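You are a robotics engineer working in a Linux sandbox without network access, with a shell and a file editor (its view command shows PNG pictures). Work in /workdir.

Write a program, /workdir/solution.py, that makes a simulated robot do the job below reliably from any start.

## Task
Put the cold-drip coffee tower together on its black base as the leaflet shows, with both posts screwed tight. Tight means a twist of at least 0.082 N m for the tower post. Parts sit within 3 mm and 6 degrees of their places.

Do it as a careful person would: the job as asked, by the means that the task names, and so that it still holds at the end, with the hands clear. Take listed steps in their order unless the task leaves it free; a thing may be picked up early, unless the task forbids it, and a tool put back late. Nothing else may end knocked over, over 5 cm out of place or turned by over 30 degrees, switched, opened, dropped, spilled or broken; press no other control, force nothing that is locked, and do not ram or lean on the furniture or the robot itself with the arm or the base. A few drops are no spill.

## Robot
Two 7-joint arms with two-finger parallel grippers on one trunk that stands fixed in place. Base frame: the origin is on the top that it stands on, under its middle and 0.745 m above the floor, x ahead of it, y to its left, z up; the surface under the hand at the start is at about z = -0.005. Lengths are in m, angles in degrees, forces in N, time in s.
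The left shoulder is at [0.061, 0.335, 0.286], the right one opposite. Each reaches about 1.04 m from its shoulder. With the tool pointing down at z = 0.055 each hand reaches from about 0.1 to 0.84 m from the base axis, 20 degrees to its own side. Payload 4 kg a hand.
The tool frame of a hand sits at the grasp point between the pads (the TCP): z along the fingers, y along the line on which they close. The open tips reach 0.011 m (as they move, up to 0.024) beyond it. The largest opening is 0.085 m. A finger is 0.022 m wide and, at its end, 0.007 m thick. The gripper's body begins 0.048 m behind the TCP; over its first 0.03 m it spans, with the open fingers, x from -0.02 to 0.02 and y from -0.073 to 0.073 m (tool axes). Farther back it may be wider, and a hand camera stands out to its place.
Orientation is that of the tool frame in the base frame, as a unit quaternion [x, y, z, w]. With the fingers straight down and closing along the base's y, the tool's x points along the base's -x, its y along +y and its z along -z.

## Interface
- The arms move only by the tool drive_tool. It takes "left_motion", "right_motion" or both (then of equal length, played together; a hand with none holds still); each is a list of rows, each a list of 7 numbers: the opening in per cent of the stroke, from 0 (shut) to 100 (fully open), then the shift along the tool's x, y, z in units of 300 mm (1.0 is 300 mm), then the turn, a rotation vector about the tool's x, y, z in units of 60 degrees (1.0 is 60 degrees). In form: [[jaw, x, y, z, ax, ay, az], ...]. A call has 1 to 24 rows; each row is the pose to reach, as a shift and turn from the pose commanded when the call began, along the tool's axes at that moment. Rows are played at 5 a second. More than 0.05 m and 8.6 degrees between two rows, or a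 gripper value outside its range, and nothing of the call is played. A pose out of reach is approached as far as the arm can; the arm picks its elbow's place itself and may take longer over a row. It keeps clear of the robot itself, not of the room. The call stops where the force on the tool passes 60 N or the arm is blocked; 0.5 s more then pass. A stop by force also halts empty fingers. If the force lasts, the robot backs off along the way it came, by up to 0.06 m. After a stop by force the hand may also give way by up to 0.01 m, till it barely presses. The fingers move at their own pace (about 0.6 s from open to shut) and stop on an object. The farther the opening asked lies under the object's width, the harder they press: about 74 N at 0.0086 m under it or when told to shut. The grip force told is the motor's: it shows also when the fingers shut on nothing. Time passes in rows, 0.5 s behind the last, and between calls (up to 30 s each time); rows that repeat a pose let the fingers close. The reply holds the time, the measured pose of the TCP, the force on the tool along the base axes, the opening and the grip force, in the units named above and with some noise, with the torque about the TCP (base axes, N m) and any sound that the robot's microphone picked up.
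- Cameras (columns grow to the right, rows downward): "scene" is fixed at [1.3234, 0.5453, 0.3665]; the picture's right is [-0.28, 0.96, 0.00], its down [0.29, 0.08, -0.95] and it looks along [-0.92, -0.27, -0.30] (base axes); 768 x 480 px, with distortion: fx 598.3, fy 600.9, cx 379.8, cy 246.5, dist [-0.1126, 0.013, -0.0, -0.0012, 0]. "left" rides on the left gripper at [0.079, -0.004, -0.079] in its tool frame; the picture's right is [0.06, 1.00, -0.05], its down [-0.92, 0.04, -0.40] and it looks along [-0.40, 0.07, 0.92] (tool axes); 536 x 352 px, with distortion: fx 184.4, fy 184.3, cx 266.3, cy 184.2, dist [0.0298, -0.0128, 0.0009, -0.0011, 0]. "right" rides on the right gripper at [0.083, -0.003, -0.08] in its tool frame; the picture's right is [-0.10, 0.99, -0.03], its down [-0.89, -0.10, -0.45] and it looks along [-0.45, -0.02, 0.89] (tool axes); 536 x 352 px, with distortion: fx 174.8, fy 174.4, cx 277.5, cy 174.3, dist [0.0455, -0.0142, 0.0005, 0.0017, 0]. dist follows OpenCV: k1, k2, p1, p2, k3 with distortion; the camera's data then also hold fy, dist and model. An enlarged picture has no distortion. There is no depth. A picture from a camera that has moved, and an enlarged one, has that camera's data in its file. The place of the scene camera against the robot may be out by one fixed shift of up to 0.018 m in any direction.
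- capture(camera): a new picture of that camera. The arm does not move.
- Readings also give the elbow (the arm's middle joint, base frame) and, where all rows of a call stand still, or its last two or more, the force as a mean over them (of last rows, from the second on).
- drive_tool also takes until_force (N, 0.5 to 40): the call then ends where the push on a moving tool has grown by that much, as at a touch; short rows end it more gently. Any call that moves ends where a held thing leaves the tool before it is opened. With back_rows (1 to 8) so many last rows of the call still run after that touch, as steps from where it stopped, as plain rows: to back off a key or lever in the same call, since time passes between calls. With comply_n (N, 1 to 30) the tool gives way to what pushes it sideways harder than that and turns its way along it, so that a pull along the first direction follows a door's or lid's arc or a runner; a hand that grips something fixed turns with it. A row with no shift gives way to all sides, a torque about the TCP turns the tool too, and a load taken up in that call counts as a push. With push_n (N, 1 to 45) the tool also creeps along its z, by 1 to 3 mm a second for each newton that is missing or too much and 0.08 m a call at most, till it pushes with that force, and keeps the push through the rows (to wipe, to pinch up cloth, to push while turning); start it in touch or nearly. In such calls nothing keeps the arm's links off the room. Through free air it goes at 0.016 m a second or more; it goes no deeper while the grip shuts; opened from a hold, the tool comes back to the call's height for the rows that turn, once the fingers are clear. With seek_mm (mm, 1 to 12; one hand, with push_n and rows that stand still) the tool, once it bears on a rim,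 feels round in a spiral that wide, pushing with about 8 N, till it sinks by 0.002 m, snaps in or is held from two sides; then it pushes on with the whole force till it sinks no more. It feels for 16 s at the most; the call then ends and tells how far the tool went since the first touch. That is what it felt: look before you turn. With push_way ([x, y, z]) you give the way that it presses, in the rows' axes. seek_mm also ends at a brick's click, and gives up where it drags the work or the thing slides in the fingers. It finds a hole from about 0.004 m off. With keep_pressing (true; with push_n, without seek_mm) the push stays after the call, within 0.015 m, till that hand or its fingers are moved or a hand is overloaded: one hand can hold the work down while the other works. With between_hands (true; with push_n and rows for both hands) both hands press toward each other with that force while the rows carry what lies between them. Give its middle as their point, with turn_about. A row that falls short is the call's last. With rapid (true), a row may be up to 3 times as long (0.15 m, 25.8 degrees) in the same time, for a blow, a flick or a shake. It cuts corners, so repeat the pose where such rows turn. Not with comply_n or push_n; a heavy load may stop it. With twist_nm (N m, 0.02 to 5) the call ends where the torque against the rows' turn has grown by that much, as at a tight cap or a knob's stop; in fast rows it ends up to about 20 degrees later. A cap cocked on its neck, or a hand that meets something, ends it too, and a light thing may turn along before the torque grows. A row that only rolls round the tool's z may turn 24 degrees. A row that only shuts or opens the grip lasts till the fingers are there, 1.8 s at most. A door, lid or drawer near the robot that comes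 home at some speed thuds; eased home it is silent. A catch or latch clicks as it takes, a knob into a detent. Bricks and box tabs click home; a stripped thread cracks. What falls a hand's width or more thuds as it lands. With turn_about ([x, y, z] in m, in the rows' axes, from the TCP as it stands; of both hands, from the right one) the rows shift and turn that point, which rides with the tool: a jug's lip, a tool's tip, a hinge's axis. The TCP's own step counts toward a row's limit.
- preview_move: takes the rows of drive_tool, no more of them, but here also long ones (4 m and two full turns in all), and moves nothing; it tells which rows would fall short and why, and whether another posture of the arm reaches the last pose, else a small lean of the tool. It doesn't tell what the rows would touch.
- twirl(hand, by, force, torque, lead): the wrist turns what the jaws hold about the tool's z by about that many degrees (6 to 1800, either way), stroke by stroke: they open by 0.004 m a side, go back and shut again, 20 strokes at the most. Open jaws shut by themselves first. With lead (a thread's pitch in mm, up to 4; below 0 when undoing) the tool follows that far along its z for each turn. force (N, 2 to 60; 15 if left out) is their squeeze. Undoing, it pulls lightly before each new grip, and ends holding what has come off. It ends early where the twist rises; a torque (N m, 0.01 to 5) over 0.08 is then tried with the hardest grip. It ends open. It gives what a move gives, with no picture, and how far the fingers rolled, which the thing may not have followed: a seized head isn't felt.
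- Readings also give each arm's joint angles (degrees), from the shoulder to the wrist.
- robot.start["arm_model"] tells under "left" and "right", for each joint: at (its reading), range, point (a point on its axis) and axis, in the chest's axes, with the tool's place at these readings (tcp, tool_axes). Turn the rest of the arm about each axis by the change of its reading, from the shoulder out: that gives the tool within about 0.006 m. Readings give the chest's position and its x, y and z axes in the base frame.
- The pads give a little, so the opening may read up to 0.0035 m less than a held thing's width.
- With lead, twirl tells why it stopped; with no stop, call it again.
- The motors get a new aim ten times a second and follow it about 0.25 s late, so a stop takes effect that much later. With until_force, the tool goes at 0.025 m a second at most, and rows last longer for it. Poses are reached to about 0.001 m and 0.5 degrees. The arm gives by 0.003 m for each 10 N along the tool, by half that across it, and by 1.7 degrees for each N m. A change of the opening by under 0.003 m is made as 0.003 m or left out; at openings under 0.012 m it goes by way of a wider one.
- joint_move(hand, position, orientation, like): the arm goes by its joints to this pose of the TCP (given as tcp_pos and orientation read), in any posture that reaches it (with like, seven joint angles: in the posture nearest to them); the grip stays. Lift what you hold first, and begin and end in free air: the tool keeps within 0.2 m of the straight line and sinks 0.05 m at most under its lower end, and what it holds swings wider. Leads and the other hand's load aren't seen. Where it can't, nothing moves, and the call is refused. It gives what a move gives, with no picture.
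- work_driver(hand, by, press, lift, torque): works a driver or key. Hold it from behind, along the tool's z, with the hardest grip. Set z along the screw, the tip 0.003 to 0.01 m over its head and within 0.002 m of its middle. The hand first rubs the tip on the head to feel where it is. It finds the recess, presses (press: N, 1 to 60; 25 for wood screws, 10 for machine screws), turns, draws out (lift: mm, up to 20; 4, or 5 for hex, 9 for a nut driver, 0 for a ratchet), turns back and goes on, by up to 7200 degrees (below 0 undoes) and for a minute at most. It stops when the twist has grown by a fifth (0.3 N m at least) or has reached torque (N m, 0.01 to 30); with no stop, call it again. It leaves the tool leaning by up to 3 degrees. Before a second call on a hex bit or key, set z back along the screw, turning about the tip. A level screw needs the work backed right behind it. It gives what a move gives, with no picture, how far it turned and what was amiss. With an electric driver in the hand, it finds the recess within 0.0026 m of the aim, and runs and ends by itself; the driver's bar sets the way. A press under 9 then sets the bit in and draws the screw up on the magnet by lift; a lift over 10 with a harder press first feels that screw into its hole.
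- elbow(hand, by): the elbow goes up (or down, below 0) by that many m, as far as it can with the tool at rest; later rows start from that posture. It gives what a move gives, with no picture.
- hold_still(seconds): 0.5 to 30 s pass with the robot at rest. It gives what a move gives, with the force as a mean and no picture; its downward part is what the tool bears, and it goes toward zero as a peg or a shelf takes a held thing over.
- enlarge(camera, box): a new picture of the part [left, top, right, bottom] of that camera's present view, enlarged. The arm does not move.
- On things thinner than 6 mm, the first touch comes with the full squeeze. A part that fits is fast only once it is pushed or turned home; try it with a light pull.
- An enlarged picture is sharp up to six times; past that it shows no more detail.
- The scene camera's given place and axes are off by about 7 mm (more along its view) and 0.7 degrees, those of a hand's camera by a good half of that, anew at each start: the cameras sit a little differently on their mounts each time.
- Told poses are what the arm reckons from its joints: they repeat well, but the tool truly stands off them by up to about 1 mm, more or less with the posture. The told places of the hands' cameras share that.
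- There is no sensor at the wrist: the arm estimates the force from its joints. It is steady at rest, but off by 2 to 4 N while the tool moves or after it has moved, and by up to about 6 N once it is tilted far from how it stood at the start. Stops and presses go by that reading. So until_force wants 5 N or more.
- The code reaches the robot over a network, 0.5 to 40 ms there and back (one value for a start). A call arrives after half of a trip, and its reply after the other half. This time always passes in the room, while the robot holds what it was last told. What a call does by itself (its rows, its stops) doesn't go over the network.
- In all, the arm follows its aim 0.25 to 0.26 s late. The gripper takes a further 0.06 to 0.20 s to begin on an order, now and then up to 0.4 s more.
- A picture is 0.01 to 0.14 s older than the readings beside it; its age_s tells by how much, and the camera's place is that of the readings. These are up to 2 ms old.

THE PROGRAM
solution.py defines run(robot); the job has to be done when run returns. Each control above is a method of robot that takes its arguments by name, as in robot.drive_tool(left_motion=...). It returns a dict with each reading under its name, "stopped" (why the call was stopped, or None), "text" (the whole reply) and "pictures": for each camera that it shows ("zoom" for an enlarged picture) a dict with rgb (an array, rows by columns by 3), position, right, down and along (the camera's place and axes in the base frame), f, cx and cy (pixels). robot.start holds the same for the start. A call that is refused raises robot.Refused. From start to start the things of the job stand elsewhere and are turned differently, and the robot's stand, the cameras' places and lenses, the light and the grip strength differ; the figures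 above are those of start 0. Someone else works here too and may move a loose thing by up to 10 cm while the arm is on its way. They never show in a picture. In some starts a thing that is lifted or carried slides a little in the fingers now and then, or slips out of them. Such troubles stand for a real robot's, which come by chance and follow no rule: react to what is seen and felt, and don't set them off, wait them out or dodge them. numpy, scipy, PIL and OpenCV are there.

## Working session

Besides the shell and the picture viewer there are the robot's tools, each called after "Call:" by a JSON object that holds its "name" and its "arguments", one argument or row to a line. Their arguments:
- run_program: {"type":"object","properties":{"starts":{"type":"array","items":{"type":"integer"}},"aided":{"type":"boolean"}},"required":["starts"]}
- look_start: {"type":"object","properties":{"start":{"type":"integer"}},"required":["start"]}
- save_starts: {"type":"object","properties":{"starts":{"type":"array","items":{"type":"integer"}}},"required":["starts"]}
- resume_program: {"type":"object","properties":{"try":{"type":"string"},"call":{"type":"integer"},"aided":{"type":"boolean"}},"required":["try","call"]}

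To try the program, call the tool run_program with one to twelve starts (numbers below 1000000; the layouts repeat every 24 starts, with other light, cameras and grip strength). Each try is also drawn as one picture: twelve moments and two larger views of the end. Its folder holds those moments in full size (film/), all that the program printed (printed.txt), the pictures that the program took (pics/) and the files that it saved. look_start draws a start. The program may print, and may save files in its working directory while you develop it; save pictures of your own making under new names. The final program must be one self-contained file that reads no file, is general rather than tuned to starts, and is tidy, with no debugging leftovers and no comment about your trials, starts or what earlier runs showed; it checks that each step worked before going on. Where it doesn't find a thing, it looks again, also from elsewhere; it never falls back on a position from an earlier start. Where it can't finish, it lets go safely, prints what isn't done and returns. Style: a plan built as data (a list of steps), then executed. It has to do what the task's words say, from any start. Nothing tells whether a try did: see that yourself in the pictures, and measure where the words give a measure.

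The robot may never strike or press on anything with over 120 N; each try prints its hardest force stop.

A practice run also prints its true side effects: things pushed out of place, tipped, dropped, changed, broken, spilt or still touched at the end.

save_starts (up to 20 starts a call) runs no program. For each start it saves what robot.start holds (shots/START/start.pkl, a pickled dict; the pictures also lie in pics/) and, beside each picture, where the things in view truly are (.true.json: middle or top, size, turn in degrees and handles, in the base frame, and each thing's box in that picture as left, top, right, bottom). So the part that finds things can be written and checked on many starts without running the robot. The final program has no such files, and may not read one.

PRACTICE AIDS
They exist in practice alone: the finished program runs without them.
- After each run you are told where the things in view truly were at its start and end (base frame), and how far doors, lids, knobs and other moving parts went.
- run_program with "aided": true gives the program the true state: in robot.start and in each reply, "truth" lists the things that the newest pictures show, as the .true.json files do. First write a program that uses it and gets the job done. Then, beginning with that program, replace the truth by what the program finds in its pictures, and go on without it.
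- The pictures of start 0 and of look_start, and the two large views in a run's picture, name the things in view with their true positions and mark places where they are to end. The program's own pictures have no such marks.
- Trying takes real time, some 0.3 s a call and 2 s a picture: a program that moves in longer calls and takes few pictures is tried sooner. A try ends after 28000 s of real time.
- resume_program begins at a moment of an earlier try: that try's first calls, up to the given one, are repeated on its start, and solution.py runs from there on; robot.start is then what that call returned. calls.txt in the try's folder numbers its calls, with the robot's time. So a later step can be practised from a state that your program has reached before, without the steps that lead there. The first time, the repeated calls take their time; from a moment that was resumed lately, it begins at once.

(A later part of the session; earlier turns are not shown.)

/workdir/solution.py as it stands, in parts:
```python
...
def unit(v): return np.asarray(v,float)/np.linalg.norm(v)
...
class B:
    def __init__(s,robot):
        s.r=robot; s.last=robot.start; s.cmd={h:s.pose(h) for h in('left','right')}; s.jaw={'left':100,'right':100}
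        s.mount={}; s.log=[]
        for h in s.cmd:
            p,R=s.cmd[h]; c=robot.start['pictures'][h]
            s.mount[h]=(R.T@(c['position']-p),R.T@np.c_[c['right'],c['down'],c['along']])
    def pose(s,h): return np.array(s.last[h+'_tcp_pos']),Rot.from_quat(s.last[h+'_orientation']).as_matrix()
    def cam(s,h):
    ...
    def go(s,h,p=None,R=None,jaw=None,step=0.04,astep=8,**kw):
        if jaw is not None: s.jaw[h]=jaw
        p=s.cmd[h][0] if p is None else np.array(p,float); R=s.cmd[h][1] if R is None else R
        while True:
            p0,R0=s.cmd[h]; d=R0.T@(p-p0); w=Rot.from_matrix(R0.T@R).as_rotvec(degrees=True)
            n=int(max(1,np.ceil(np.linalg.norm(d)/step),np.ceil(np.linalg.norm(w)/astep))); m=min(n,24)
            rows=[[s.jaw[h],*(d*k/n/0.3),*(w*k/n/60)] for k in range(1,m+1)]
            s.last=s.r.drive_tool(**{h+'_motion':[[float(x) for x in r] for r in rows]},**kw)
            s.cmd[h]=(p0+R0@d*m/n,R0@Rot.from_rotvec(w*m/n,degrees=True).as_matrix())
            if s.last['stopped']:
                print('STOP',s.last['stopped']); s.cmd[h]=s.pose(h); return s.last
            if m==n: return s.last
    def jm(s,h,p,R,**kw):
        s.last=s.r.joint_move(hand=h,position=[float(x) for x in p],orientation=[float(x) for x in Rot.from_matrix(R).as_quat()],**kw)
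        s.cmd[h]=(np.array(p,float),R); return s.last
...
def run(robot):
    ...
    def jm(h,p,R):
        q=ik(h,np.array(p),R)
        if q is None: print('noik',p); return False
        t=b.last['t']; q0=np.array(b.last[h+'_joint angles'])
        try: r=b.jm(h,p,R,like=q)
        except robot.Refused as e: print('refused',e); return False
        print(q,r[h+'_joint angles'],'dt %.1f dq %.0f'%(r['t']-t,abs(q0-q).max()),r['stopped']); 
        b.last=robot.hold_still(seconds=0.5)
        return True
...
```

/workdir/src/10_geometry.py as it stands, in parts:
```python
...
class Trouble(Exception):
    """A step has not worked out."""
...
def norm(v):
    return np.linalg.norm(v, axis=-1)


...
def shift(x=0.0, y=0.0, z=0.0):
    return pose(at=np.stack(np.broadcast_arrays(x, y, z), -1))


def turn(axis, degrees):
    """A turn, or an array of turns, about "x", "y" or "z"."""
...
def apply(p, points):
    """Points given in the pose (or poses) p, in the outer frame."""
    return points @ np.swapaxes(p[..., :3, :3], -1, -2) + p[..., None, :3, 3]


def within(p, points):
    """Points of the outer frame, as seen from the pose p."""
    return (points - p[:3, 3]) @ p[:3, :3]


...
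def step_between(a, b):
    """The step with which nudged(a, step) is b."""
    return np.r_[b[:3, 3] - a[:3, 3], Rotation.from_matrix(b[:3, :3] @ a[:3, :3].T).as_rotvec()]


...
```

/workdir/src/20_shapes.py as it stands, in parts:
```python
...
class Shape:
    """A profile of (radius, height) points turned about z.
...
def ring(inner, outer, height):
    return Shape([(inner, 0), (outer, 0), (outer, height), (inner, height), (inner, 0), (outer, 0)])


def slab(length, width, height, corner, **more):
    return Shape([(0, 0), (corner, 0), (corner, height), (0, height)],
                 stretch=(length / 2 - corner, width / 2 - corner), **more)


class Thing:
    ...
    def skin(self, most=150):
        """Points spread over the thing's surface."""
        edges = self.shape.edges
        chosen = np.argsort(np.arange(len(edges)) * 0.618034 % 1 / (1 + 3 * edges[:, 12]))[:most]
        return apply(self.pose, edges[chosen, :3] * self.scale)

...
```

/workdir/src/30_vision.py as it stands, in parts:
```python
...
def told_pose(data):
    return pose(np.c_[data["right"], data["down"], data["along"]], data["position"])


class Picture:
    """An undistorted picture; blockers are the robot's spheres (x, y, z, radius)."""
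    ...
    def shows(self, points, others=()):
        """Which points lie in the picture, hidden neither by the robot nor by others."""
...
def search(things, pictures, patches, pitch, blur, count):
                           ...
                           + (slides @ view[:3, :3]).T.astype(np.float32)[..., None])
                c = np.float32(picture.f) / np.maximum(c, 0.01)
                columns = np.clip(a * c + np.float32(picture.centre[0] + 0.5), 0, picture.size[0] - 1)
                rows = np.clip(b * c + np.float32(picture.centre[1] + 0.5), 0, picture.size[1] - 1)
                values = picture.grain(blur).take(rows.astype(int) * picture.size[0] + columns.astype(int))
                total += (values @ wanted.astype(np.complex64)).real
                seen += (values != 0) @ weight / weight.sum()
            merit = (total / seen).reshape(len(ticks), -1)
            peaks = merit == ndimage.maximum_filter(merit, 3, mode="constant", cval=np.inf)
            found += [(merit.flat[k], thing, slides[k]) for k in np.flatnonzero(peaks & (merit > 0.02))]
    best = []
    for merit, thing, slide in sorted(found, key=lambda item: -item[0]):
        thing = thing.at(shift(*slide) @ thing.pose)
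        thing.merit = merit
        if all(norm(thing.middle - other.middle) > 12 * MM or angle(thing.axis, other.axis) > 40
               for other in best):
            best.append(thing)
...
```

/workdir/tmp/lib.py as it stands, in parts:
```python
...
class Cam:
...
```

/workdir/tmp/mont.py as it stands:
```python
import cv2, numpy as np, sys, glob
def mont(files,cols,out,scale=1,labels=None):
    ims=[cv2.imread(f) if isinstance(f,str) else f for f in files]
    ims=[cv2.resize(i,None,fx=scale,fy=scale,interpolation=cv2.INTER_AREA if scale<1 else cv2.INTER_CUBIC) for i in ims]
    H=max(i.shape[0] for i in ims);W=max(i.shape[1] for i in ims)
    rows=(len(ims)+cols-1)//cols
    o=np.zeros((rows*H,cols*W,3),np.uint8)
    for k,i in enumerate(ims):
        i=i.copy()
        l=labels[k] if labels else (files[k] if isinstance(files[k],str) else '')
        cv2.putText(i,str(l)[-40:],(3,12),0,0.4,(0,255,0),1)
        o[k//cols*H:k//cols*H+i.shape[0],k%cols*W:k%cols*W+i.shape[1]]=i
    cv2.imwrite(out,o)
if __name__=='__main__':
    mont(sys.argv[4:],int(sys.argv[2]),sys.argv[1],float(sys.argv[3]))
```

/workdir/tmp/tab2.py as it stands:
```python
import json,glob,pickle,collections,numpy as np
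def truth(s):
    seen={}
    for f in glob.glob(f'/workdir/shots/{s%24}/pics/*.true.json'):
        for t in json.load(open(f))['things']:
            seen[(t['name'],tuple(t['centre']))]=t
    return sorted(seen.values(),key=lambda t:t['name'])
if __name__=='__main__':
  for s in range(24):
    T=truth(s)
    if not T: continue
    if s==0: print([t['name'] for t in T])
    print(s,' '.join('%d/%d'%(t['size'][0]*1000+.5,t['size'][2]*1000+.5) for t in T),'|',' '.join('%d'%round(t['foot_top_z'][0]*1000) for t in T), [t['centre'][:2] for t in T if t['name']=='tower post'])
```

View /workdir/tmp/a.png

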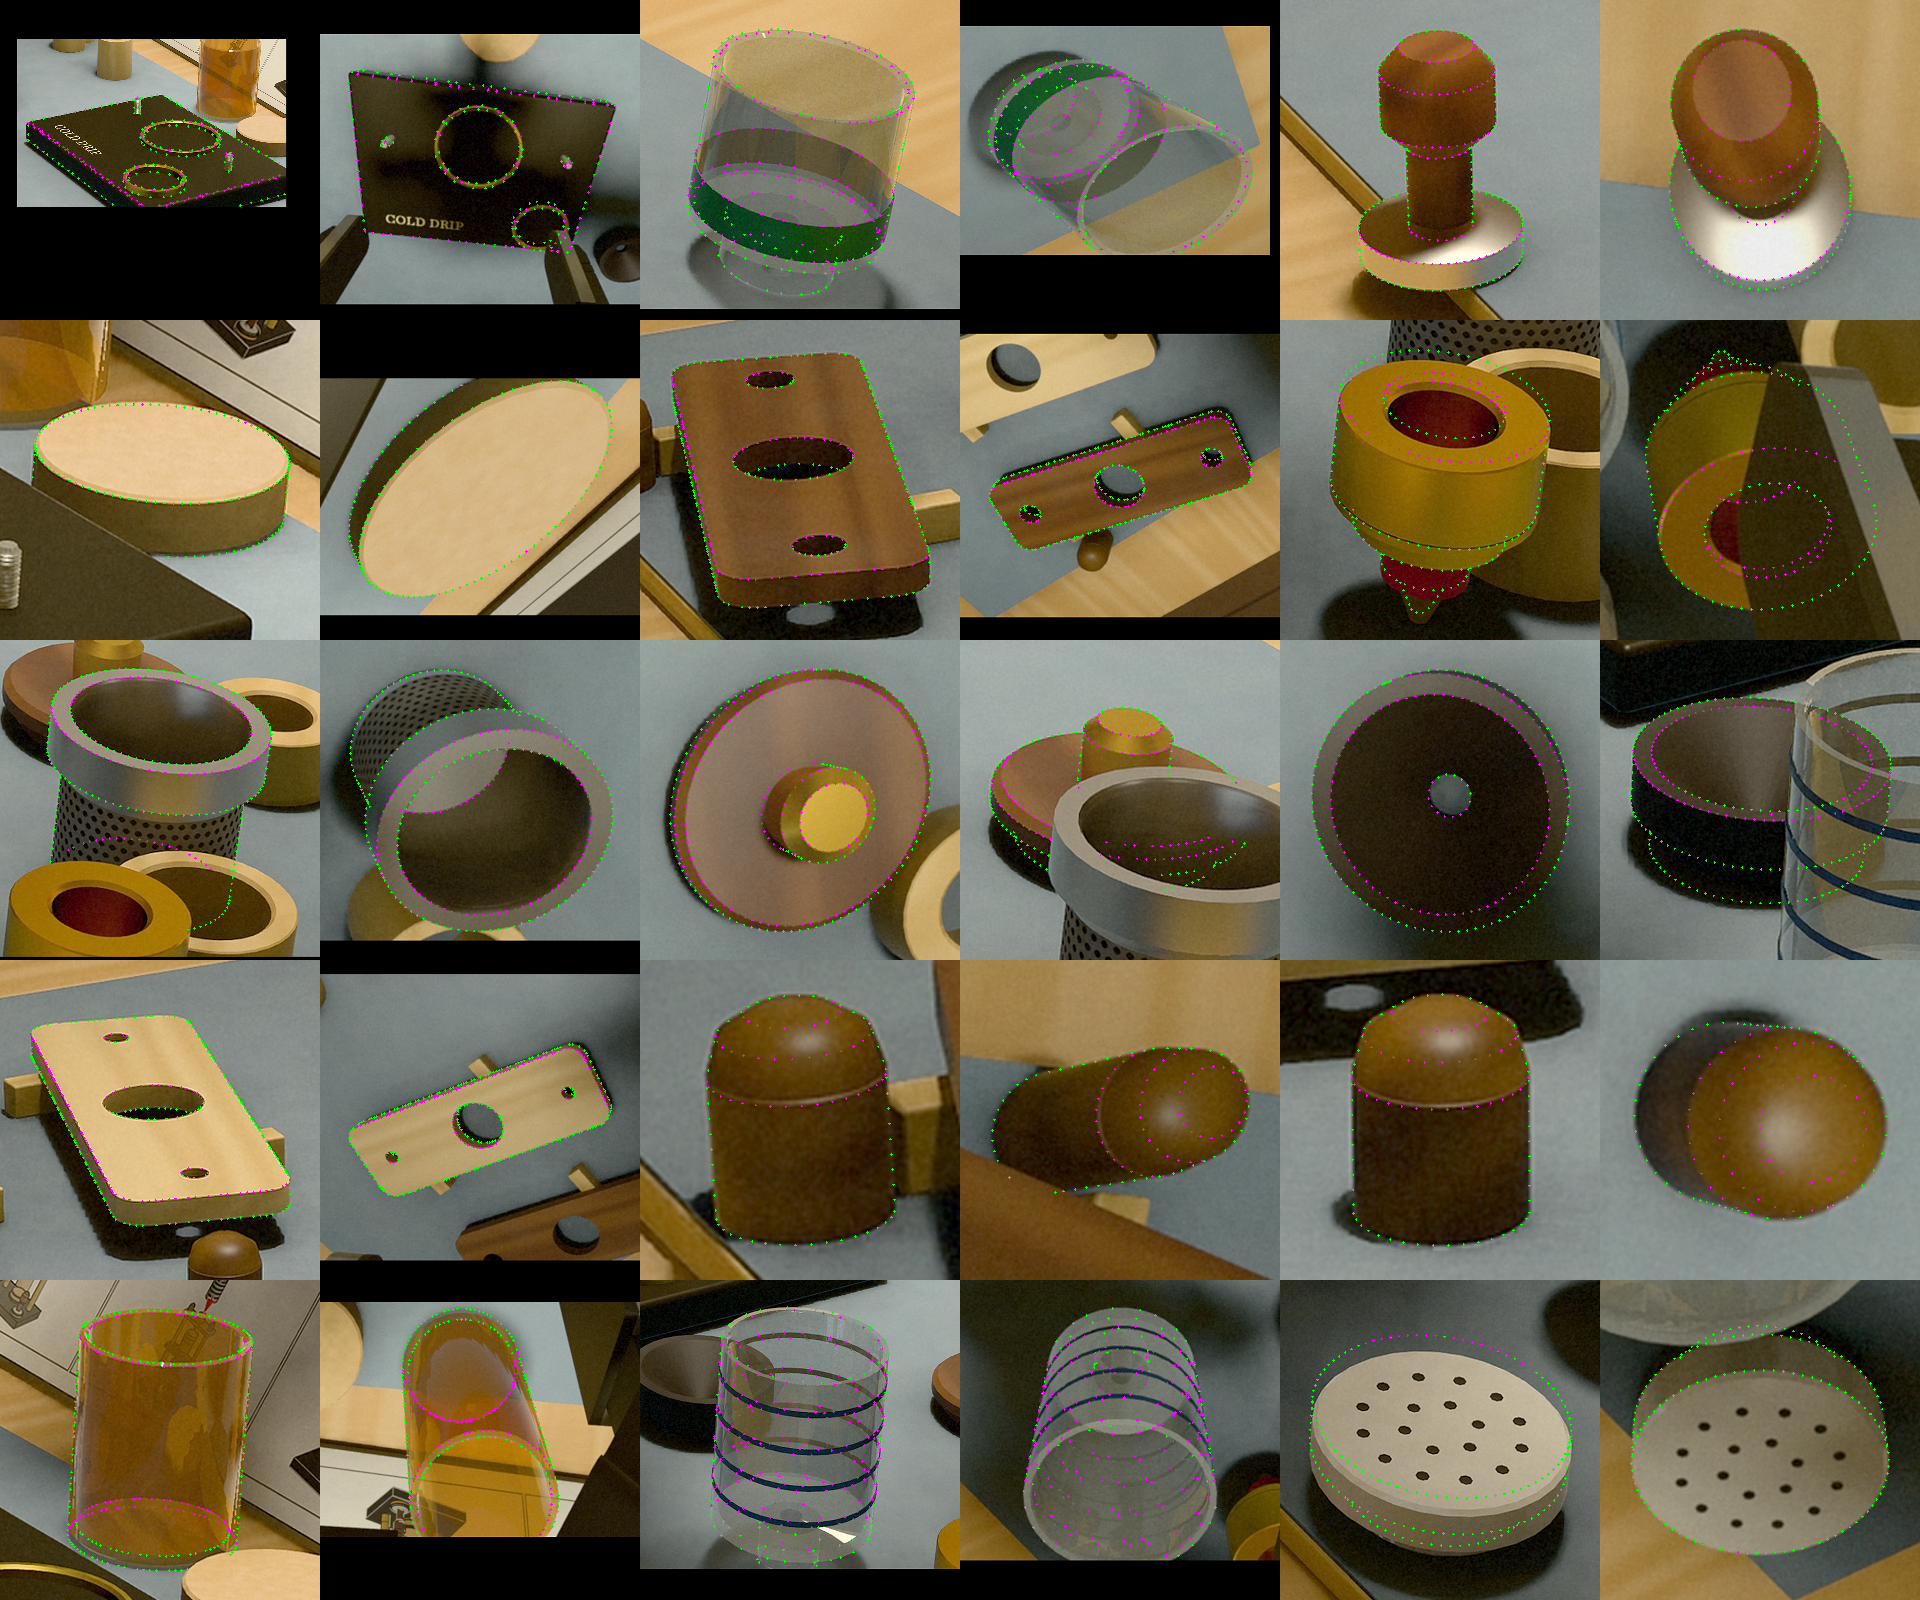

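```bash
cd /workdir; cat > src/25_kit.py <<'E'
POST_X, POST_Y = 66.0, -25.0
TAMPER_X, TAMPER_Y = -60.0, 40.0
STUD = Shape([(0, 0), (2.9, 0), (2.9, 13), (2, 14), (0, 14)])
SHAPES = {
    "base": Shape([(0, -17), (2, -17), (2, -0.8), (1.2, 0), (0, 0)], stretch=(92, 67), extras=[
        (ring(30.3, 33, 3.5), 0, POST_Y), (ring(21.2, 24, 5), TAMPER_X, TAMPER_Y),
        (STUD, -POST_X, POST_Y), (STUD, POST_X, POST_Y)]),
    "post": Shape([(0, 0), (9.7, 0), (9.7, 115), (6.7, 115), (6.7, 230), (3.85, 230), (3.85, 255.3), (3.1, 256), (0, 256)]),
    "cork pad": Shape([(0, 0), (29, 0), (29, 13.4), (0, 14)]),
    "tamper": Shape([(0, 0), (20, 0), (20, 7), (7.9, 7), (7.9, 29), (14, 35), (14, 49), (9, 55.5), (0, 55.5)]),
    "carafe": Shape([(0, 0), (26.9, 0), (26.9, 68), (24.4, 68), (24.4, 4), (0, 4)], clear=True),
    "funnel": Shape([(5, 0), (23.5, 0), (23.5, 8), (28, 8), (28, 20), (23.9, 20), (5, 3.5), (5, 0)]),
    "dark shelf": slab(172, 56, 8, 10.5, bores=[(-POST_X, 7), (0, 16.5), (POST_X, 7)]),
    "cup": Shape([(0, 0), (16, 0), (16, 15), (27, 15), (27, 66), (25, 66), (25, 18), (0, 18)],
                 marks=[(27.4, 19), (27.4, 31)], clear=True),
    "basket": Shape([(0, 0), (23.6, 0), (23.6, 40), (28, 40), (28, 52), (23, 52), (22, 2), (0, 2)]),
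    "spreader": Shape([(0, 0), (22, 0), (22, 7), (27, 7), (27, 17.4), (0, 18)]),
    "pale shelf": slab(172, 56, 8, 10.5, bores=[(-POST_X, 4.2), (0, 16.5), (POST_X, 4.2)]),
    "valve": Shape([(0, 0), (1.8, 0), (4.2, 11), (9, 11), (9, 21), (16, 21), (16, 29), (21, 29), (21, 50), (12.3, 50), (11, 48.5), (11, 34), (0, 34)]),
    "knob": Shape([(0, 0), (11, 0), (11, 18.5), (9.4, 24), (5.9, 27), (0, 27)]),
    "flask": Shape([(0, 0), (10.3, 0), (10.3, 17), (28, 17), (28, 85), (25.8, 85), (25.8, 20), (0, 20)],
                   marks=[(28.2, 32 + 14 * k + e) for k in range(4) for e in (-1, 1)], clear=True),
    "lid": Shape([(0, 0), (25, 0), (25, 7.7), (29, 7.7), (29, 11.8), (27, 14), (9.9, 14), (9.9, 28), (7, 31), (0, 31)]),
}


E
cat > src/40_arms.py <<'E'
# ----------------------------------------------------------------- cameras

class Camera:
    """One of the robot's cameras; fix corrects its told pose."""

    def __init__(self, rig, name):
        self.rig, self.name, self.lens = rig, name, rig.robot.start["pictures"][name]
        self.arm = rig.arms.get(name)
        self.mount = (inv(self.arm.tool) if self.arm else np.eye(4)) @ told_pose(self.lens)
        self.size = np.array(self.lens["rgb"].shape[1::-1])
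        self.fix = np.eye(4)
        self.doubt = [3] * 3 + [0.4] * 3 if self.arm else [12] * 3 + [0.7] * 3

    @property
    def pose(self):
        return (self.arm.tool if self.arm else np.eye(4)) @ self.mount @ self.fix

    def pixels(self, points, view=None):
        """Where points fall in the plain picture, with its distortion."""
        seen = within(self.pose if view is None else view, points)
        flat = seen[:, :2] / np.maximum(seen[:, 2:], norm(seen[:, :2])[:, None] / 2)
        square, lens = dot(flat, flat)[:, None], self.lens
        bend = 1 + lens["dist"][0] * square + lens["dist"][1] * square ** 2
        return flat * bend * (lens["f"], lens["fy"]) + (lens["cx"], lens["cy"])

    def covers(self, points, view=None):
        pixels = self.pixels(points, view)
        return ((pixels > 0) & (pixels < self.size)).all(1)

    def _enlarge(self, middle, zoom):
        half = self.size / (2 * np.clip(zoom, 1.02, 6))
        middle = np.clip(middle, half, self.size - half)
        box = [int(round(v)) for v in np.r_[middle - half, middle + half]]
        return self.rig.robot.enlarge(camera=self.name, box=box)["pictures"]["zoom"]

    def blockers(self):
        spheres = np.vstack([FRAME] + [arm.spheres() for arm in self.rig.arms.values()])
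        return spheres[norm(spheres[:, :3] - self.pose[:3, 3]) > spheres[:, 3] + 15 * MM]

    def close_up(self, points, margin=8 * MM):
        """An enlarged picture of the points and a margin round them."""
        pixels = self.pixels((points + np.r_[np.eye(3), -np.eye(3)][:, None] * margin).reshape(-1, 3))
        low, high = np.clip([pixels.min(0), pixels.max(0)], 0, self.size)
        return Picture(self, self._enlarge((low + high) / 2, min(self.size / (high - low + 1))), self.blockers())

    def mosaic(self, points, tiles=3):
        """One picture put together from the enlarged tiles that hold the points."""
        cells = (self.pixels(points[self.covers(points)]) / self.size * tiles).astype(int)
        cells, counts = np.unique(cells, axis=0, return_counts=True)
        shots = [self._enlarge((cell + 0.5) * self.size / tiles, 0.92 * tiles)
                 for cell in cells[counts > 0.015 * counts.sum()]] or [self._enlarge(self.size / 2, 1)]
        f = max(shot["f"] for shot in shots)
        spans = np.array([(np.array([(0, 0), shot["rgb"].shape[1::-1]]) - (shot["cx"], shot["cy"])) * f / shot["f"]
                          for shot in shots])
        low = spans[:, 0].min(0)
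        size = [int(v) for v in spans[:, 1].max(0) - low]
        total = np.zeros(size[::-1] + [4], np.float32)
        for shot, span in zip(shots, spans):
            inner = np.pad(np.ones(np.subtract(shot["rgb"].shape[:2], 2), np.uint8), 1)
            fade = cv2.distanceTransform(inner, cv2.DIST_L1, 3)[..., None]
            total += cv2.warpAffine(np.dstack([shot["rgb"] * fade, fade]),
                                    np.c_[np.eye(2) * f / shot["f"], span[0] - low], size)
        rgb = np.round(total[..., :3] / np.maximum(total[..., 3:], 1e-3)).astype(np.uint8)
        covered = ndimage.minimum_filter(total[..., 3] > 0, 11, mode="constant")
        return Picture(self, dict(shots[0], f=f, cx=-low[0], cy=-low[1], rgb=rgb, covered=covered), self.blockers())


# -------------------------------------------------------------------- arms

STROKE = 85 * MM
UPPER_ARM, FOREARM, HAND = 0.4208, 0.3143, 0.3095


def chain(start, end, radius, count):
    """Spheres (x, y, z, radius) along a line."""
    centres = np.moveaxis(np.linspace(start, end, count), 0, -2)
    return np.concatenate([centres, np.full(centres.shape[:-1] + (1,), radius)], -1)


def carried(poses, spheres):
    """Spheres given in the pose or poses, in the outer frame."""
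    centres = apply(poses, spheres[:, :3])
    return np.concatenate([centres, np.broadcast_to(spheres[:, 3:], centres.shape[:-1] + (1,))], -1)


FRAME = np.vstack([chain((0, 0, 0.03), (0, 0, 0.1), 0.075, 2), chain((0, 0, 0.15), (-0.08, 0, 0.9), 0.035, 16),
                   chain((0.06, 0.33, 0), (0.06, 0.33, 0.29), 0.055, 8),
                   chain((0.06, -0.33, 0), (0.06, -0.33, 0.29), 0.055, 8)])


def finger_tip(width):
    """How far the tips stand beyond the TCP at this opening; the fingers swing on links."""
    return np.sqrt((57 * MM) ** 2 - (width / 2 - 5.5 * MM) ** 2) - 32.4 * MM


def finger_spheres(width):
    gap, tip = width / MM / 2, finger_tip(width) / MM
    side = np.vstack([chain((x, gap + 3.5, tip - 3.5), (x, gap + 3.5, tip - 34), 3.5, 7) for x in (-7.5, -2.5, 2.5, 7.5)]
                     + [chain((x, gap + 10, tip - 10), (x, gap + 10, tip - 38), 3.5, 6) for x in (-6, 0, 6)])
    return np.vstack([side, side * (1, -1, 1, 1)]) * MM


def body_spheres(width, lens):
    """The hand behind its fingers; lens is its camera's pose in the tool frame."""
    gap, tip = width / MM / 2, finger_tip(width) / MM
    camera = lens[:3, 3] / MM - 21 * lens[:3, 2]
    rim = np.arange(18, 180, 36) * DEG
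    side = np.vstack(
        [chain((x, gap + 16, tip - 47), (x, gap + 26, tip - 51), 7, 2) for x in (-7, 7)]
        + [chain((x, gap + 27, tip - 58), (x, 56 + 0.22 * gap, -66 - 0.52 * gap), 7, 4) for x in (-6, 6)]
        + [chain((0.65 * x, gap + 8, tip - 44), (x, 13, -80), 7, 6) for x in (-12.5, 0, 12.5)]
        + [chain((-5, y, -59), (5, y, -59), 10, 2) for y in (5, 15)]
        + [chain((x, 12, -155), (x, 34, -155), 14, 2) for x in (48, 66)]
        + [chain((x, 12, -93), (x, 12, -117), 8, 3) for x in (-37, -48)]
        + [chain((0, 8, -80), (0, 27, -87), 16, 2), chain((-48, 0, -93), (-48, 0, -117), 8, 3),
           np.c_[28 * np.cos(rim), 28 * np.sin(rim), np.full(5, -113), np.full(5, 11)]])
    middle = [chain((0, 0, -140), (0, 0, -220), 40, 4), chain((0, 0, -260), (0, 0, -310), 52, 3),
              chain((40, 0, -124), camera, 7, 5), np.r_[camera, 20]]
    return np.vstack([side, side * (1, -1, 1, 1)] + middle) * MM


class Arm:
    """One arm: its newest readings, its kinematics and its moves."""

    def __init__(self, rig, name):
        self.rig, self.name = rig, name
        start = rig.robot.start
        self.model = {key: np.array(value, float) for key, value in start["arm_model"][name].items()}
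        self.chest = pose(np.transpose(start["chest axes"]), start["chest position"])
        self.shoulder = self.chest[:3, 3] + self.model["point"][0] * (1, 1, 0)
        self.sense = -np.sign(self.model["axis"][0, 2])
        self.read(start)
        self.opening = min(self.width, STROKE)
        self.held = None

    def read(self, reply):
        axes = Rotation.from_quat(reply[self.name + "_orientation"]).as_matrix()
        self.tool = pose(axes, reply[self.name + "_tcp_pos"])
        self.joints = np.array(reply[self.name + "_joint angles"])
        self.width = reply[self.name + "_grip_width"]
        self.force = np.array(reply.get(self.name + "_mean force", reply[self.name + "_wrist_force"]))

    @property
    def camera(self):
        return self.rig.cameras[self.name]

    @property
    def load(self):
        """The held thing, where it is now."""
        return self.held.at(self.tool @ self.held.pose)

    def forward(self, joints):
        """The tool's poses and the elbow's places for rows of joint angles."""
        moved, model = self.chest, self.model
        for k, (point, axis) in enumerate(zip(model["point"], unit(model["axis"]))):
            if k == 3:
                elbow = apply(moved, point[None])[:, 0]
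            axes = Rotation.from_rotvec((joints[:, k:k + 1] - model["at"][k]) * DEG * axis).as_matrix()
            moved = moved @ pose(axes, point - axes @ point)
        return moved @ pose(Rotation.from_matrix(model["tool_axes"].T).as_matrix(), model["tcp"]), elbow

    def posture(self, tools):
        """Joint angles with the elbow up, the elbow's place, and how many degrees are to spare."""
        wrist = tools[..., :3, 3] - HAND * tools[..., :3, 2] - self.shoulder
        heading, out = np.arctan2(wrist[..., 1], wrist[..., 0]) / DEG, norm(wrist[..., :2])
        fold = np.clip((dot(wrist, wrist) - UPPER_ARM ** 2 - FOREARM ** 2) / (2 * UPPER_ARM * FOREARM), -1, 1)
        bend = np.arccos(fold) / DEG
        lean = (np.arctan2(out, wrist[..., 2])
                - np.arctan2(FOREARM * np.sin(bend * DEG), UPPER_ARM + FOREARM * fold)) / DEG
        hand = turn("y", -lean - bend) @ turn("z", -heading) @ tools @ turn("z", 180)
        way = np.where(hand[..., 0, 2] < 0, -1, 1)
        swivel = np.arctan2(way * hand[..., 1, 2], way * hand[..., 0, 2]) / DEG
        nod = way * np.arccos(np.clip(hand[..., 2, 2], -1, 1)) / DEG
        roll = np.arctan2(way * hand[..., 2, 1], -way * hand[..., 2, 0]) / DEG
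        joints = np.stack([-self.sense * heading, lean, 0 * lean, bend, self.sense * swivel, nod, self.sense * roll], -1)
        spare = np.min([bend - 12, 141 - bend, 112 - abs(nod), 165 - abs(roll), 115 - abs(heading),
                        (out - 0.17) * 200], axis=0)
        elbow = self.shoulder + UPPER_ARM * (turn("z", heading) @ turn("y", lean))[..., :3, 2]
        return joints, elbow, spare

    def solve(self, tool):
        """The posture for one pose, corrected for the small offsets between the links."""
        aim = tool
        for _ in range(2):
            aim = shift(*(tool - self.forward(self.posture(aim)[0][None])[0][0])[:3, 3]) @ aim
        return self.posture(aim)[0]

    def spheres(self, tools=None, elbows=None, width=None, held=None):
        """Spheres that fill the arm and what it holds, as it stands or at other poses."""
        if tools is None:
            tools, elbows = self.tool, self.forward(self.joints[None])[1][0]
        elbows = self.posture(tools)[1] if elbows is None else elbows
        width = self.width if width is None else width
        hand = [finger_spheres(width), body_spheres(width, self.camera.mount @ self.camera.fix)]
        if held:
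            hand.append(np.pad(held.skin(), ((0, 0), (0, 1))))
        wrists = tools[..., :3, 3] - HAND * tools[..., :3, 2]
        return np.concatenate([carried(tools, np.vstack(hand)), chain(wrists, elbows, 0.05, 7),
                               chain(elbows, (elbows + self.shoulder) / 2, 0.055, 4)], -2)

    def _rows(self, target, stride):
        step = step_between(np.eye(4), inv(self.tool) @ target)
        count = int(max(norm(step[:3]) / stride, norm(step[3:]) / (7.5 * DEG))) + 1
        units = np.r_[[0.3] * 3, [60 * DEG] * 3]
        jaw = float(np.clip(100 * self.opening / STROKE, 0, 100))
        return [[jaw] + (step * k / count / units).tolist() for k in range(1, count + 1)]

    def drive(self, target, stride=30 * MM, rest=0, **options):
        """Go straight to a pose; returns why the move was stopped, if it was."""
        while True:
            rows = self._rows(target, stride)
            rows += rows[-1:] * rest
            reply = self.rig.call("drive_tool", **{self.name + "_motion": rows[:24]}, **options)
            if reply["stopped"] or len(rows) <= 24:
                return reply["stopped"]

    def grip(self, opening, rest=0):
        self.opening = opening
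        return self.drive(self.tool, rest=rest)

    def swing(self, tool, joints):
        """Go to a pose by the joints."""
        orientation = Rotation.from_matrix(tool[:3, :3]).as_quat().tolist()
        return self.rig.call("joint_move", hand=self.name, position=tool[:3, 3].tolist(),
                             orientation=orientation, like=joints.tolist())["stopped"]


class Rig:
    """The robot with its arms and cameras."""

    def __init__(self, robot):
        self.robot = robot
        self.arms = {name: Arm(self, name) for name in ("left", "right")}
        self.cameras = {name: Camera(self, name) for name in ("left", "right", "scene")}

    def other(self, arm):
        return self.arms["left" if arm.name == "right" else "right"]

    def call(self, control, **arguments):
        try:
            reply = getattr(self.robot, control)(**arguments)
        except self.robot.Refused as refusal:
            raise Trouble(f"{control} was refused: {refusal}") from None
        for arm in self.arms.values():
            arm.read(reply)
        return reply


E
cat > tmp/dump.py <<'E'
import pickle, time
def _pic(p):
    return dict(camera=p.camera.name,told=p.told,f=p.f,centre=p.centre,png=cv2.imencode('.png',p.rgb)[1].tobytes(),covered=np.packbits(p.covered),blockers=p.blockers,fix=p.camera.fix,nudge=p.nudge,mount=p.camera.mount)
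E
cat > tmp/main_survey.py <<'E'
LOOKS={'left':[(0.50,0.08,20,0),(0.60,0.15,180,-20),(0.40,0.45,255,15)],'right':[(0.30,0.08,20,0),(0.42,-0.15,-50,15),(0.62,-0.25,115,-20)]}
def run(robot):
    rig=Rig(robot); out=[]; t0=time.time()
    area=np.stack(np.meshgrid(np.arange(0.08,0.87,0.03),np.arange(-0.42,0.47,0.03),[0.02]),-1).reshape(-1,3)
    def look(x,y,h,t,z=0.34): return shift(x,y,z)@turn('z',h)@turn('y',180-t)
    def go(arm,T):
        q=arm.solve(T); q0=arm.joints; print(arm.name,'spare',arm.posture(T)[2])
        try: arm.swing(T,q)
        except Trouble as e:
            print(e); m=(q+q0)/2; arm.swing(arm.forward(m[None])[0][0],m); arm.swing(T,q)
        print(np.round(q),np.round(arm.joints-q,1)); arm.drive(T)
    for arm in rig.arms.values():
        if arm.tool[2,3]<0.35: arm.drive(shift(z=0.35-arm.tool[2,3])@arm.tool)
    go(rig.arms['right'],look(0.25,-0.65,120,0,0.4))
    for name,arm in rig.arms.items():
        for k,l in enumerate(LOOKS[name]):
            go(arm,look(*l))
            if k==0:
                p=arm.camera.close_up(apply(arm.tool,finger_spheres(arm.width)[:,:3])); out.append(dict(_pic(p),tag='pads',width=arm.width,tool=arm.tool))
                arm.grip(0)
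            p=arm.camera.mosaic(area); out.append(dict(_pic(p),tag='survey',width=arm.width,tool=arm.tool,joints=arm.joints))
        s=1 if name=='left' else -1
        go(arm,look(0.25,0.65*s,-120*s,0,0.4))
    p=rig.cameras['scene'].mosaic(np.r_[area,area+[0,0,0.12]]); out.append(dict(_pic(p),tag='survey'))
    pickle.dump(out,open('survey.pkl','wb')); print(time.time()-t0)
E
cat src/[0-4]*.py tmp/dump.py tmp/main_survey.py > solution.py
```

```text
(no output)
```

Call:
{"name": "run_program", "arguments": {
  "starts": [10,20],
  "aided": true
}}

```text
start 10: the program ran to its end; ended at 75 s after 74 calls; force stops 0; side effects: none; picture: runs/007_start10/film.png
truly, at the start (base frame, m): cork pad middle [0.652, 0.109, 0.002], turned -37.0 degrees; coffee tamper middle [0.535, -0.095, 0.025], turned 20.0 degrees; small carafe middle [0.157, 0.163, 0.031], turned -128.0 degrees; funnel top middle [0.38, 0.131, 0.008], turned -126.0 degrees; dark tower shelf middle [0.746, -0.056, 0.014], turned -21.0 degrees; pale tower shelf middle [0.669, -0.106, 0.014], turned -32.0 degrees; brewing cup middle [0.237, 0.433, 0.021], turned -58.0 degrees; filter basket middle [0.25, 0.028, 0.023], turned 115.0 degrees; water spreader middle [0.348, 0.277, 0.007], turned 146.0 degrees; post knob middle [0.431, 0.219, 0.011], turned -13.0 degrees; post knob middle [0.618, -0.168, 0.011], turned 139.0 degrees; drip valve middle [0.19, 0.282, 0.022], turned 116.0 degrees; water flask middle [0.335, 0.384, 0.03], turned -135.0 degrees; flask lid middle [0.513, 0.164, 0.013], turned -6.0 degrees; tower post middle [0.545, -0.17, 0.119], turned -69.0 degrees; tower post middle [0.609, -0.225, 0.119], turned -156.0 degrees
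truly, at the end (base frame, m): cork pad middle [0.652, 0.109, 0.002], turned -37.0 degrees; coffee tamper middle [0.535, -0.095, 0.025], turned 20.0 degrees; small carafe middle [0.157, 0.163, 0.031], turned -128.0 degrees; funnel top middle [0.38, 0.131, 0.008], turned -126.0 degrees; dark tower shelf middle [0.746, -0.056, 0.014], turned -21.0 degrees; pale tower shelf middle [0.669, -0.106, 0.014], turned -32.0 degrees; brewing cup middle [0.237, 0.433, 0.021], turned -58.0 degrees; filter basket middle [0.25, 0.028, 0.023], turned 115.0 degrees; water spreader middle [0.348, 0.277, 0.007], turned 146.0 degrees; post knob middle [0.431, 0.219, 0.011], turned -13.0 degrees; post knob middle [0.618, -0.168, 0.011], turned 139.0 degrees; drip valve middle [0.19, 0.282, 0.022], turned 116.0 degrees; water flask middle [0.335, 0.384, 0.03], turned -135.0 degrees; flask lid middle [0.513, 0.164, 0.013], turned -6.0 degrees; tower post middle [0.545, -0.17, 0.119], turned -69.0 degrees; tower post middle [0.609, -0.225, 0.119], turned -156.0 degrees
right spare 20.683746110075163
[-60.   8.   0.  81.  -0.  91.  -0.] [ 1.6 -0.   1.9  0.1 -0.2  0.1  0.3]
left spare 23.905601445813986
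[ 29.  27.   0.  65.   0.  88. 131.] [-1.5  0.1 -2.8  0.   1.5 -0.2 -1. ]
left spare 48.44160007902482
[ 22.  22.   0.  76.   8.  64. -25.] [ 1.2  0.1  1.6 -0.2 -0.6  0.3  0.5]
left spare 21.580026970099155
[-29.  14.   0.  86. -11.  90. -45.] [ 0.9 -0.2  1.1  0.3 -0.1 -0.1  0.4]
left spare 20.68811914145202
[-60.   8.   0.  81.  -0.  91.  -0.] [ 2.8 -0.   3.5  0.1 -0.6 -0.   0.7]
right spare 24.65065741374488
[ 59.  23.   0.  72.   0.  86. 141.] [-3.   0.3 -4.7 -0.3  1.7  0.1 -1.5]
right spare 32.97325625384623
[38. 11.  0. 89. 15. 79. 89.] [ 0.7 -0.1  1.1  0.1 -0.5 -0.3  0.5]
right spare 25.286088564829754
[ 19.  33.   0.  58.  20.  87. -84.] [ 1.1  0.   2.   0.  -1.  -0.1  0.6]
right spare 20.683746110075163
[-60.   8.   0.  81.  -0.  91.  -0.] [ 3.9 -0.3  4.5  0.4 -0.4 -0.3  0.5]
68.43375611305237

start 20: the program ran to its end; ended at 61 s after 75 calls; force stops 0; side effects: none; picture: runs/007_start20/film.png
truly, at the start (base frame, m): cork pad middle [0.261, 0.302, 0.006], turned -130.0 degrees; coffee tamper middle [0.345, 0.122, 0.027], turned 83.0 degrees; small carafe middle [0.32, 0.229, 0.033], turned 144.0 degrees; funnel top middle [0.592, 0.092, 0.006], turned -152.0 degrees; dark tower shelf middle [0.707, -0.158, 0.015], turned 121.0 degrees; pale tower shelf middle [0.663, -0.247, 0.015], turned 118.0 degrees; brewing cup middle [0.21, 0.043, 0.032], turned 87.0 degrees; filter basket middle [0.404, 0.379, 0.015], turned 140.0 degrees; water spreader middle [0.639, 0.016, 0.008], turned 36.0 degrees; post knob middle [0.629, -0.077, 0.013], turned 147.0 degrees; post knob middle [0.453, -0.203, 0.013], turned -101.0 degrees; drip valve middle [0.184, 0.19, 0.024], turned 56.0 degrees; water flask middle [0.455, 0.167, 0.041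], turned 35.0 degrees; flask lid middle [0.155, 0.106, 0.015], turned 40.0 degrees; tower post middle [0.491, -0.277, 0.125], turned -34.0 degrees; tower post middle [0.571, -0.332, 0.125], turned -85.0 degrees
truly, at the end (base frame, m): cork pad middle [0.261, 0.302, 0.006], turned -130.0 degrees; coffee tamper middle [0.345, 0.122, 0.027], turned 83.0 degrees; small carafe middle [0.32, 0.229, 0.033], turned 144.0 degrees; funnel top middle [0.592, 0.092, 0.006], turned -152.0 degrees; dark tower shelf middle [0.707, -0.158, 0.015], turned 121.0 degrees; pale tower shelf middle [0.663, -0.247, 0.015], turned 118.0 degrees; brewing cup middle [0.21, 0.043, 0.032], turned 87.0 degrees; filter basket middle [0.404, 0.379, 0.015], turned 140.0 degrees; water spreader middle [0.639, 0.016, 0.008], turned 36.0 degrees; post knob middle [0.629, -0.077, 0.013], turned 147.0 degrees; post knob middle [0.453, -0.203, 0.013], turned -101.0 degrees; drip valve middle [0.184, 0.19, 0.024], turned 56.0 degrees; water flask middle [0.455, 0.167, 0.041], turned 35.0 degrees; flask lid middle [0.155, 0.106, 0.015], turned 40.0 degrees; tower post middle [0.491, -0.277, 0.125], turned -34.0 degrees; tower post middle [0.571, -0.332, 0.125], turned -85.0 degrees
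right spare 20.704226683737573
[-60.   8.   0.  81.  -0.  91.  -0.] [ 3.8 -0.1  4.4  0.1 -0.5  0.   0.3]
left spare 23.928075616269822
[ 29.  27.   0.  65.   0.  88. 131.] [-1.4  0.2 -2.5 -0.2  1.1  0.1 -0.6]
left spare 48.46313480741748
[ 22.  22.   0.  76.   8.  64. -25.] [ 1.2 -0.2  1.9  0.5 -1.  -0.5  0.6]
left spare 21.593108985548326
[-29.  14.   0.  86. -11.  90. -45.] [ 0.4 -0.1  0.6  0.1 -0.1 -0.1  0.1]
left spare 20.704226683737573
[-59.   8.   0.  81.  -0.  91.  -1.] [ 3.  -0.1  3.9  0.1 -0.6  0.1  0.9]
right spare 24.656751115760414
[ 59.  23.   0.  72.   0.  86. 141.] [-2.9  0.5 -4.7 -0.5  1.9  0.3 -1.7]
right spare 32.985378454932246
[38. 11.  0. 89. 15. 79. 89.] [ 0.4 -0.2  0.5  0.2 -0.1 -0.3  0.1]
right spare 25.29602825986241
[ 19.  33.   0.  58.  20.  87. -84.] [ 1.3  0.1  2.5 -0.1 -1.3 -0.1  1.1]
right spare 20.704226683737573
[-60.   8.   0.  81.  -0.  91.  -0.] [ 0.5 -0.1  0.5  0.1 -0.1 -0.2 -0.2]
59.2497444152832
```

```bash
cd /workdir; du -sh runs; df -h . | tail -1; cat >> tmp/lib.py <<'E'
def unpic(d,cams):
    rgb=cv2.imdecode(np.frombuffer(d['png'],np.uint8),1); T=d['told']
    c=cams.setdefault(d['camera'],Cam(d['camera'])); c.mount=d['mount']
    p=Picture(c,dict(right=T[:3,0],down=T[:3,1],along=T[:3,2],position=T[:3,3],f=d['f'],cx=d['centre'][0],cy=d['centre'][1],rgb=rgb,covered=np.unpackbits(d['covered'])[:rgb.shape[0]*rgb.shape[1]].reshape(rgb.shape[:2])>0),d['blockers'])
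    p.d={k:v for k,v in d.items() if k not in('png','covered')}; p.tag=d.get('tag'); return p
def survey(s):
    f=sorted(glob.glob(f'/workdir/runs/*_start{s}/survey.pkl'))[-1]; cams={}
    return [unpic(d,cams) for d in pickle.load(open(f,'rb'))],cams
def six(T): return step_between(np.eye(4),T)/([MM]*3+[DEG]*3)
E
cat > tmp/t.py <<'E'
from lib import *
P,c=survey(10); ims=[]
for p in P:
    im=p.rgb[:,:,::-1].copy(); print(p.size,p.f)
    s=640/max(p.size[0],p.size[1]*1.5); im=cv2.resize(im,None,fx=s,fy=s,interpolation=cv2.INTER_AREA)
    g=np.stack(np.meshgrid(np.arange(4,im.shape[1]-4,8),np.arange(4,im.shape[0]-4,8)),-1).reshape(-1,2)
    X=apply(p.pose,np.c_[(g/s-p.centre)/p.f,np.ones(len(g))]*2)
    for u in g[~p.shows(X)]: im[u[1],u[0]]=(0,255,0)
    ims.append(im)
mont(ims,3,'/workdir/tmp/a.png')
E
cd tmp; rm a.png; python3 t.py
```

```text
147M	runs
/dev/vda        252G  1.6G   80G   2% /
[536 351] 360.7
[1519  985] 573.6
[1523  999] 573.6
[1509  998] 573.6
[536 351] 350.0
[1478  969] 531.4
[1477  664] 531.0
[1478  968] 531.7
[2203  940] 1686.8
```

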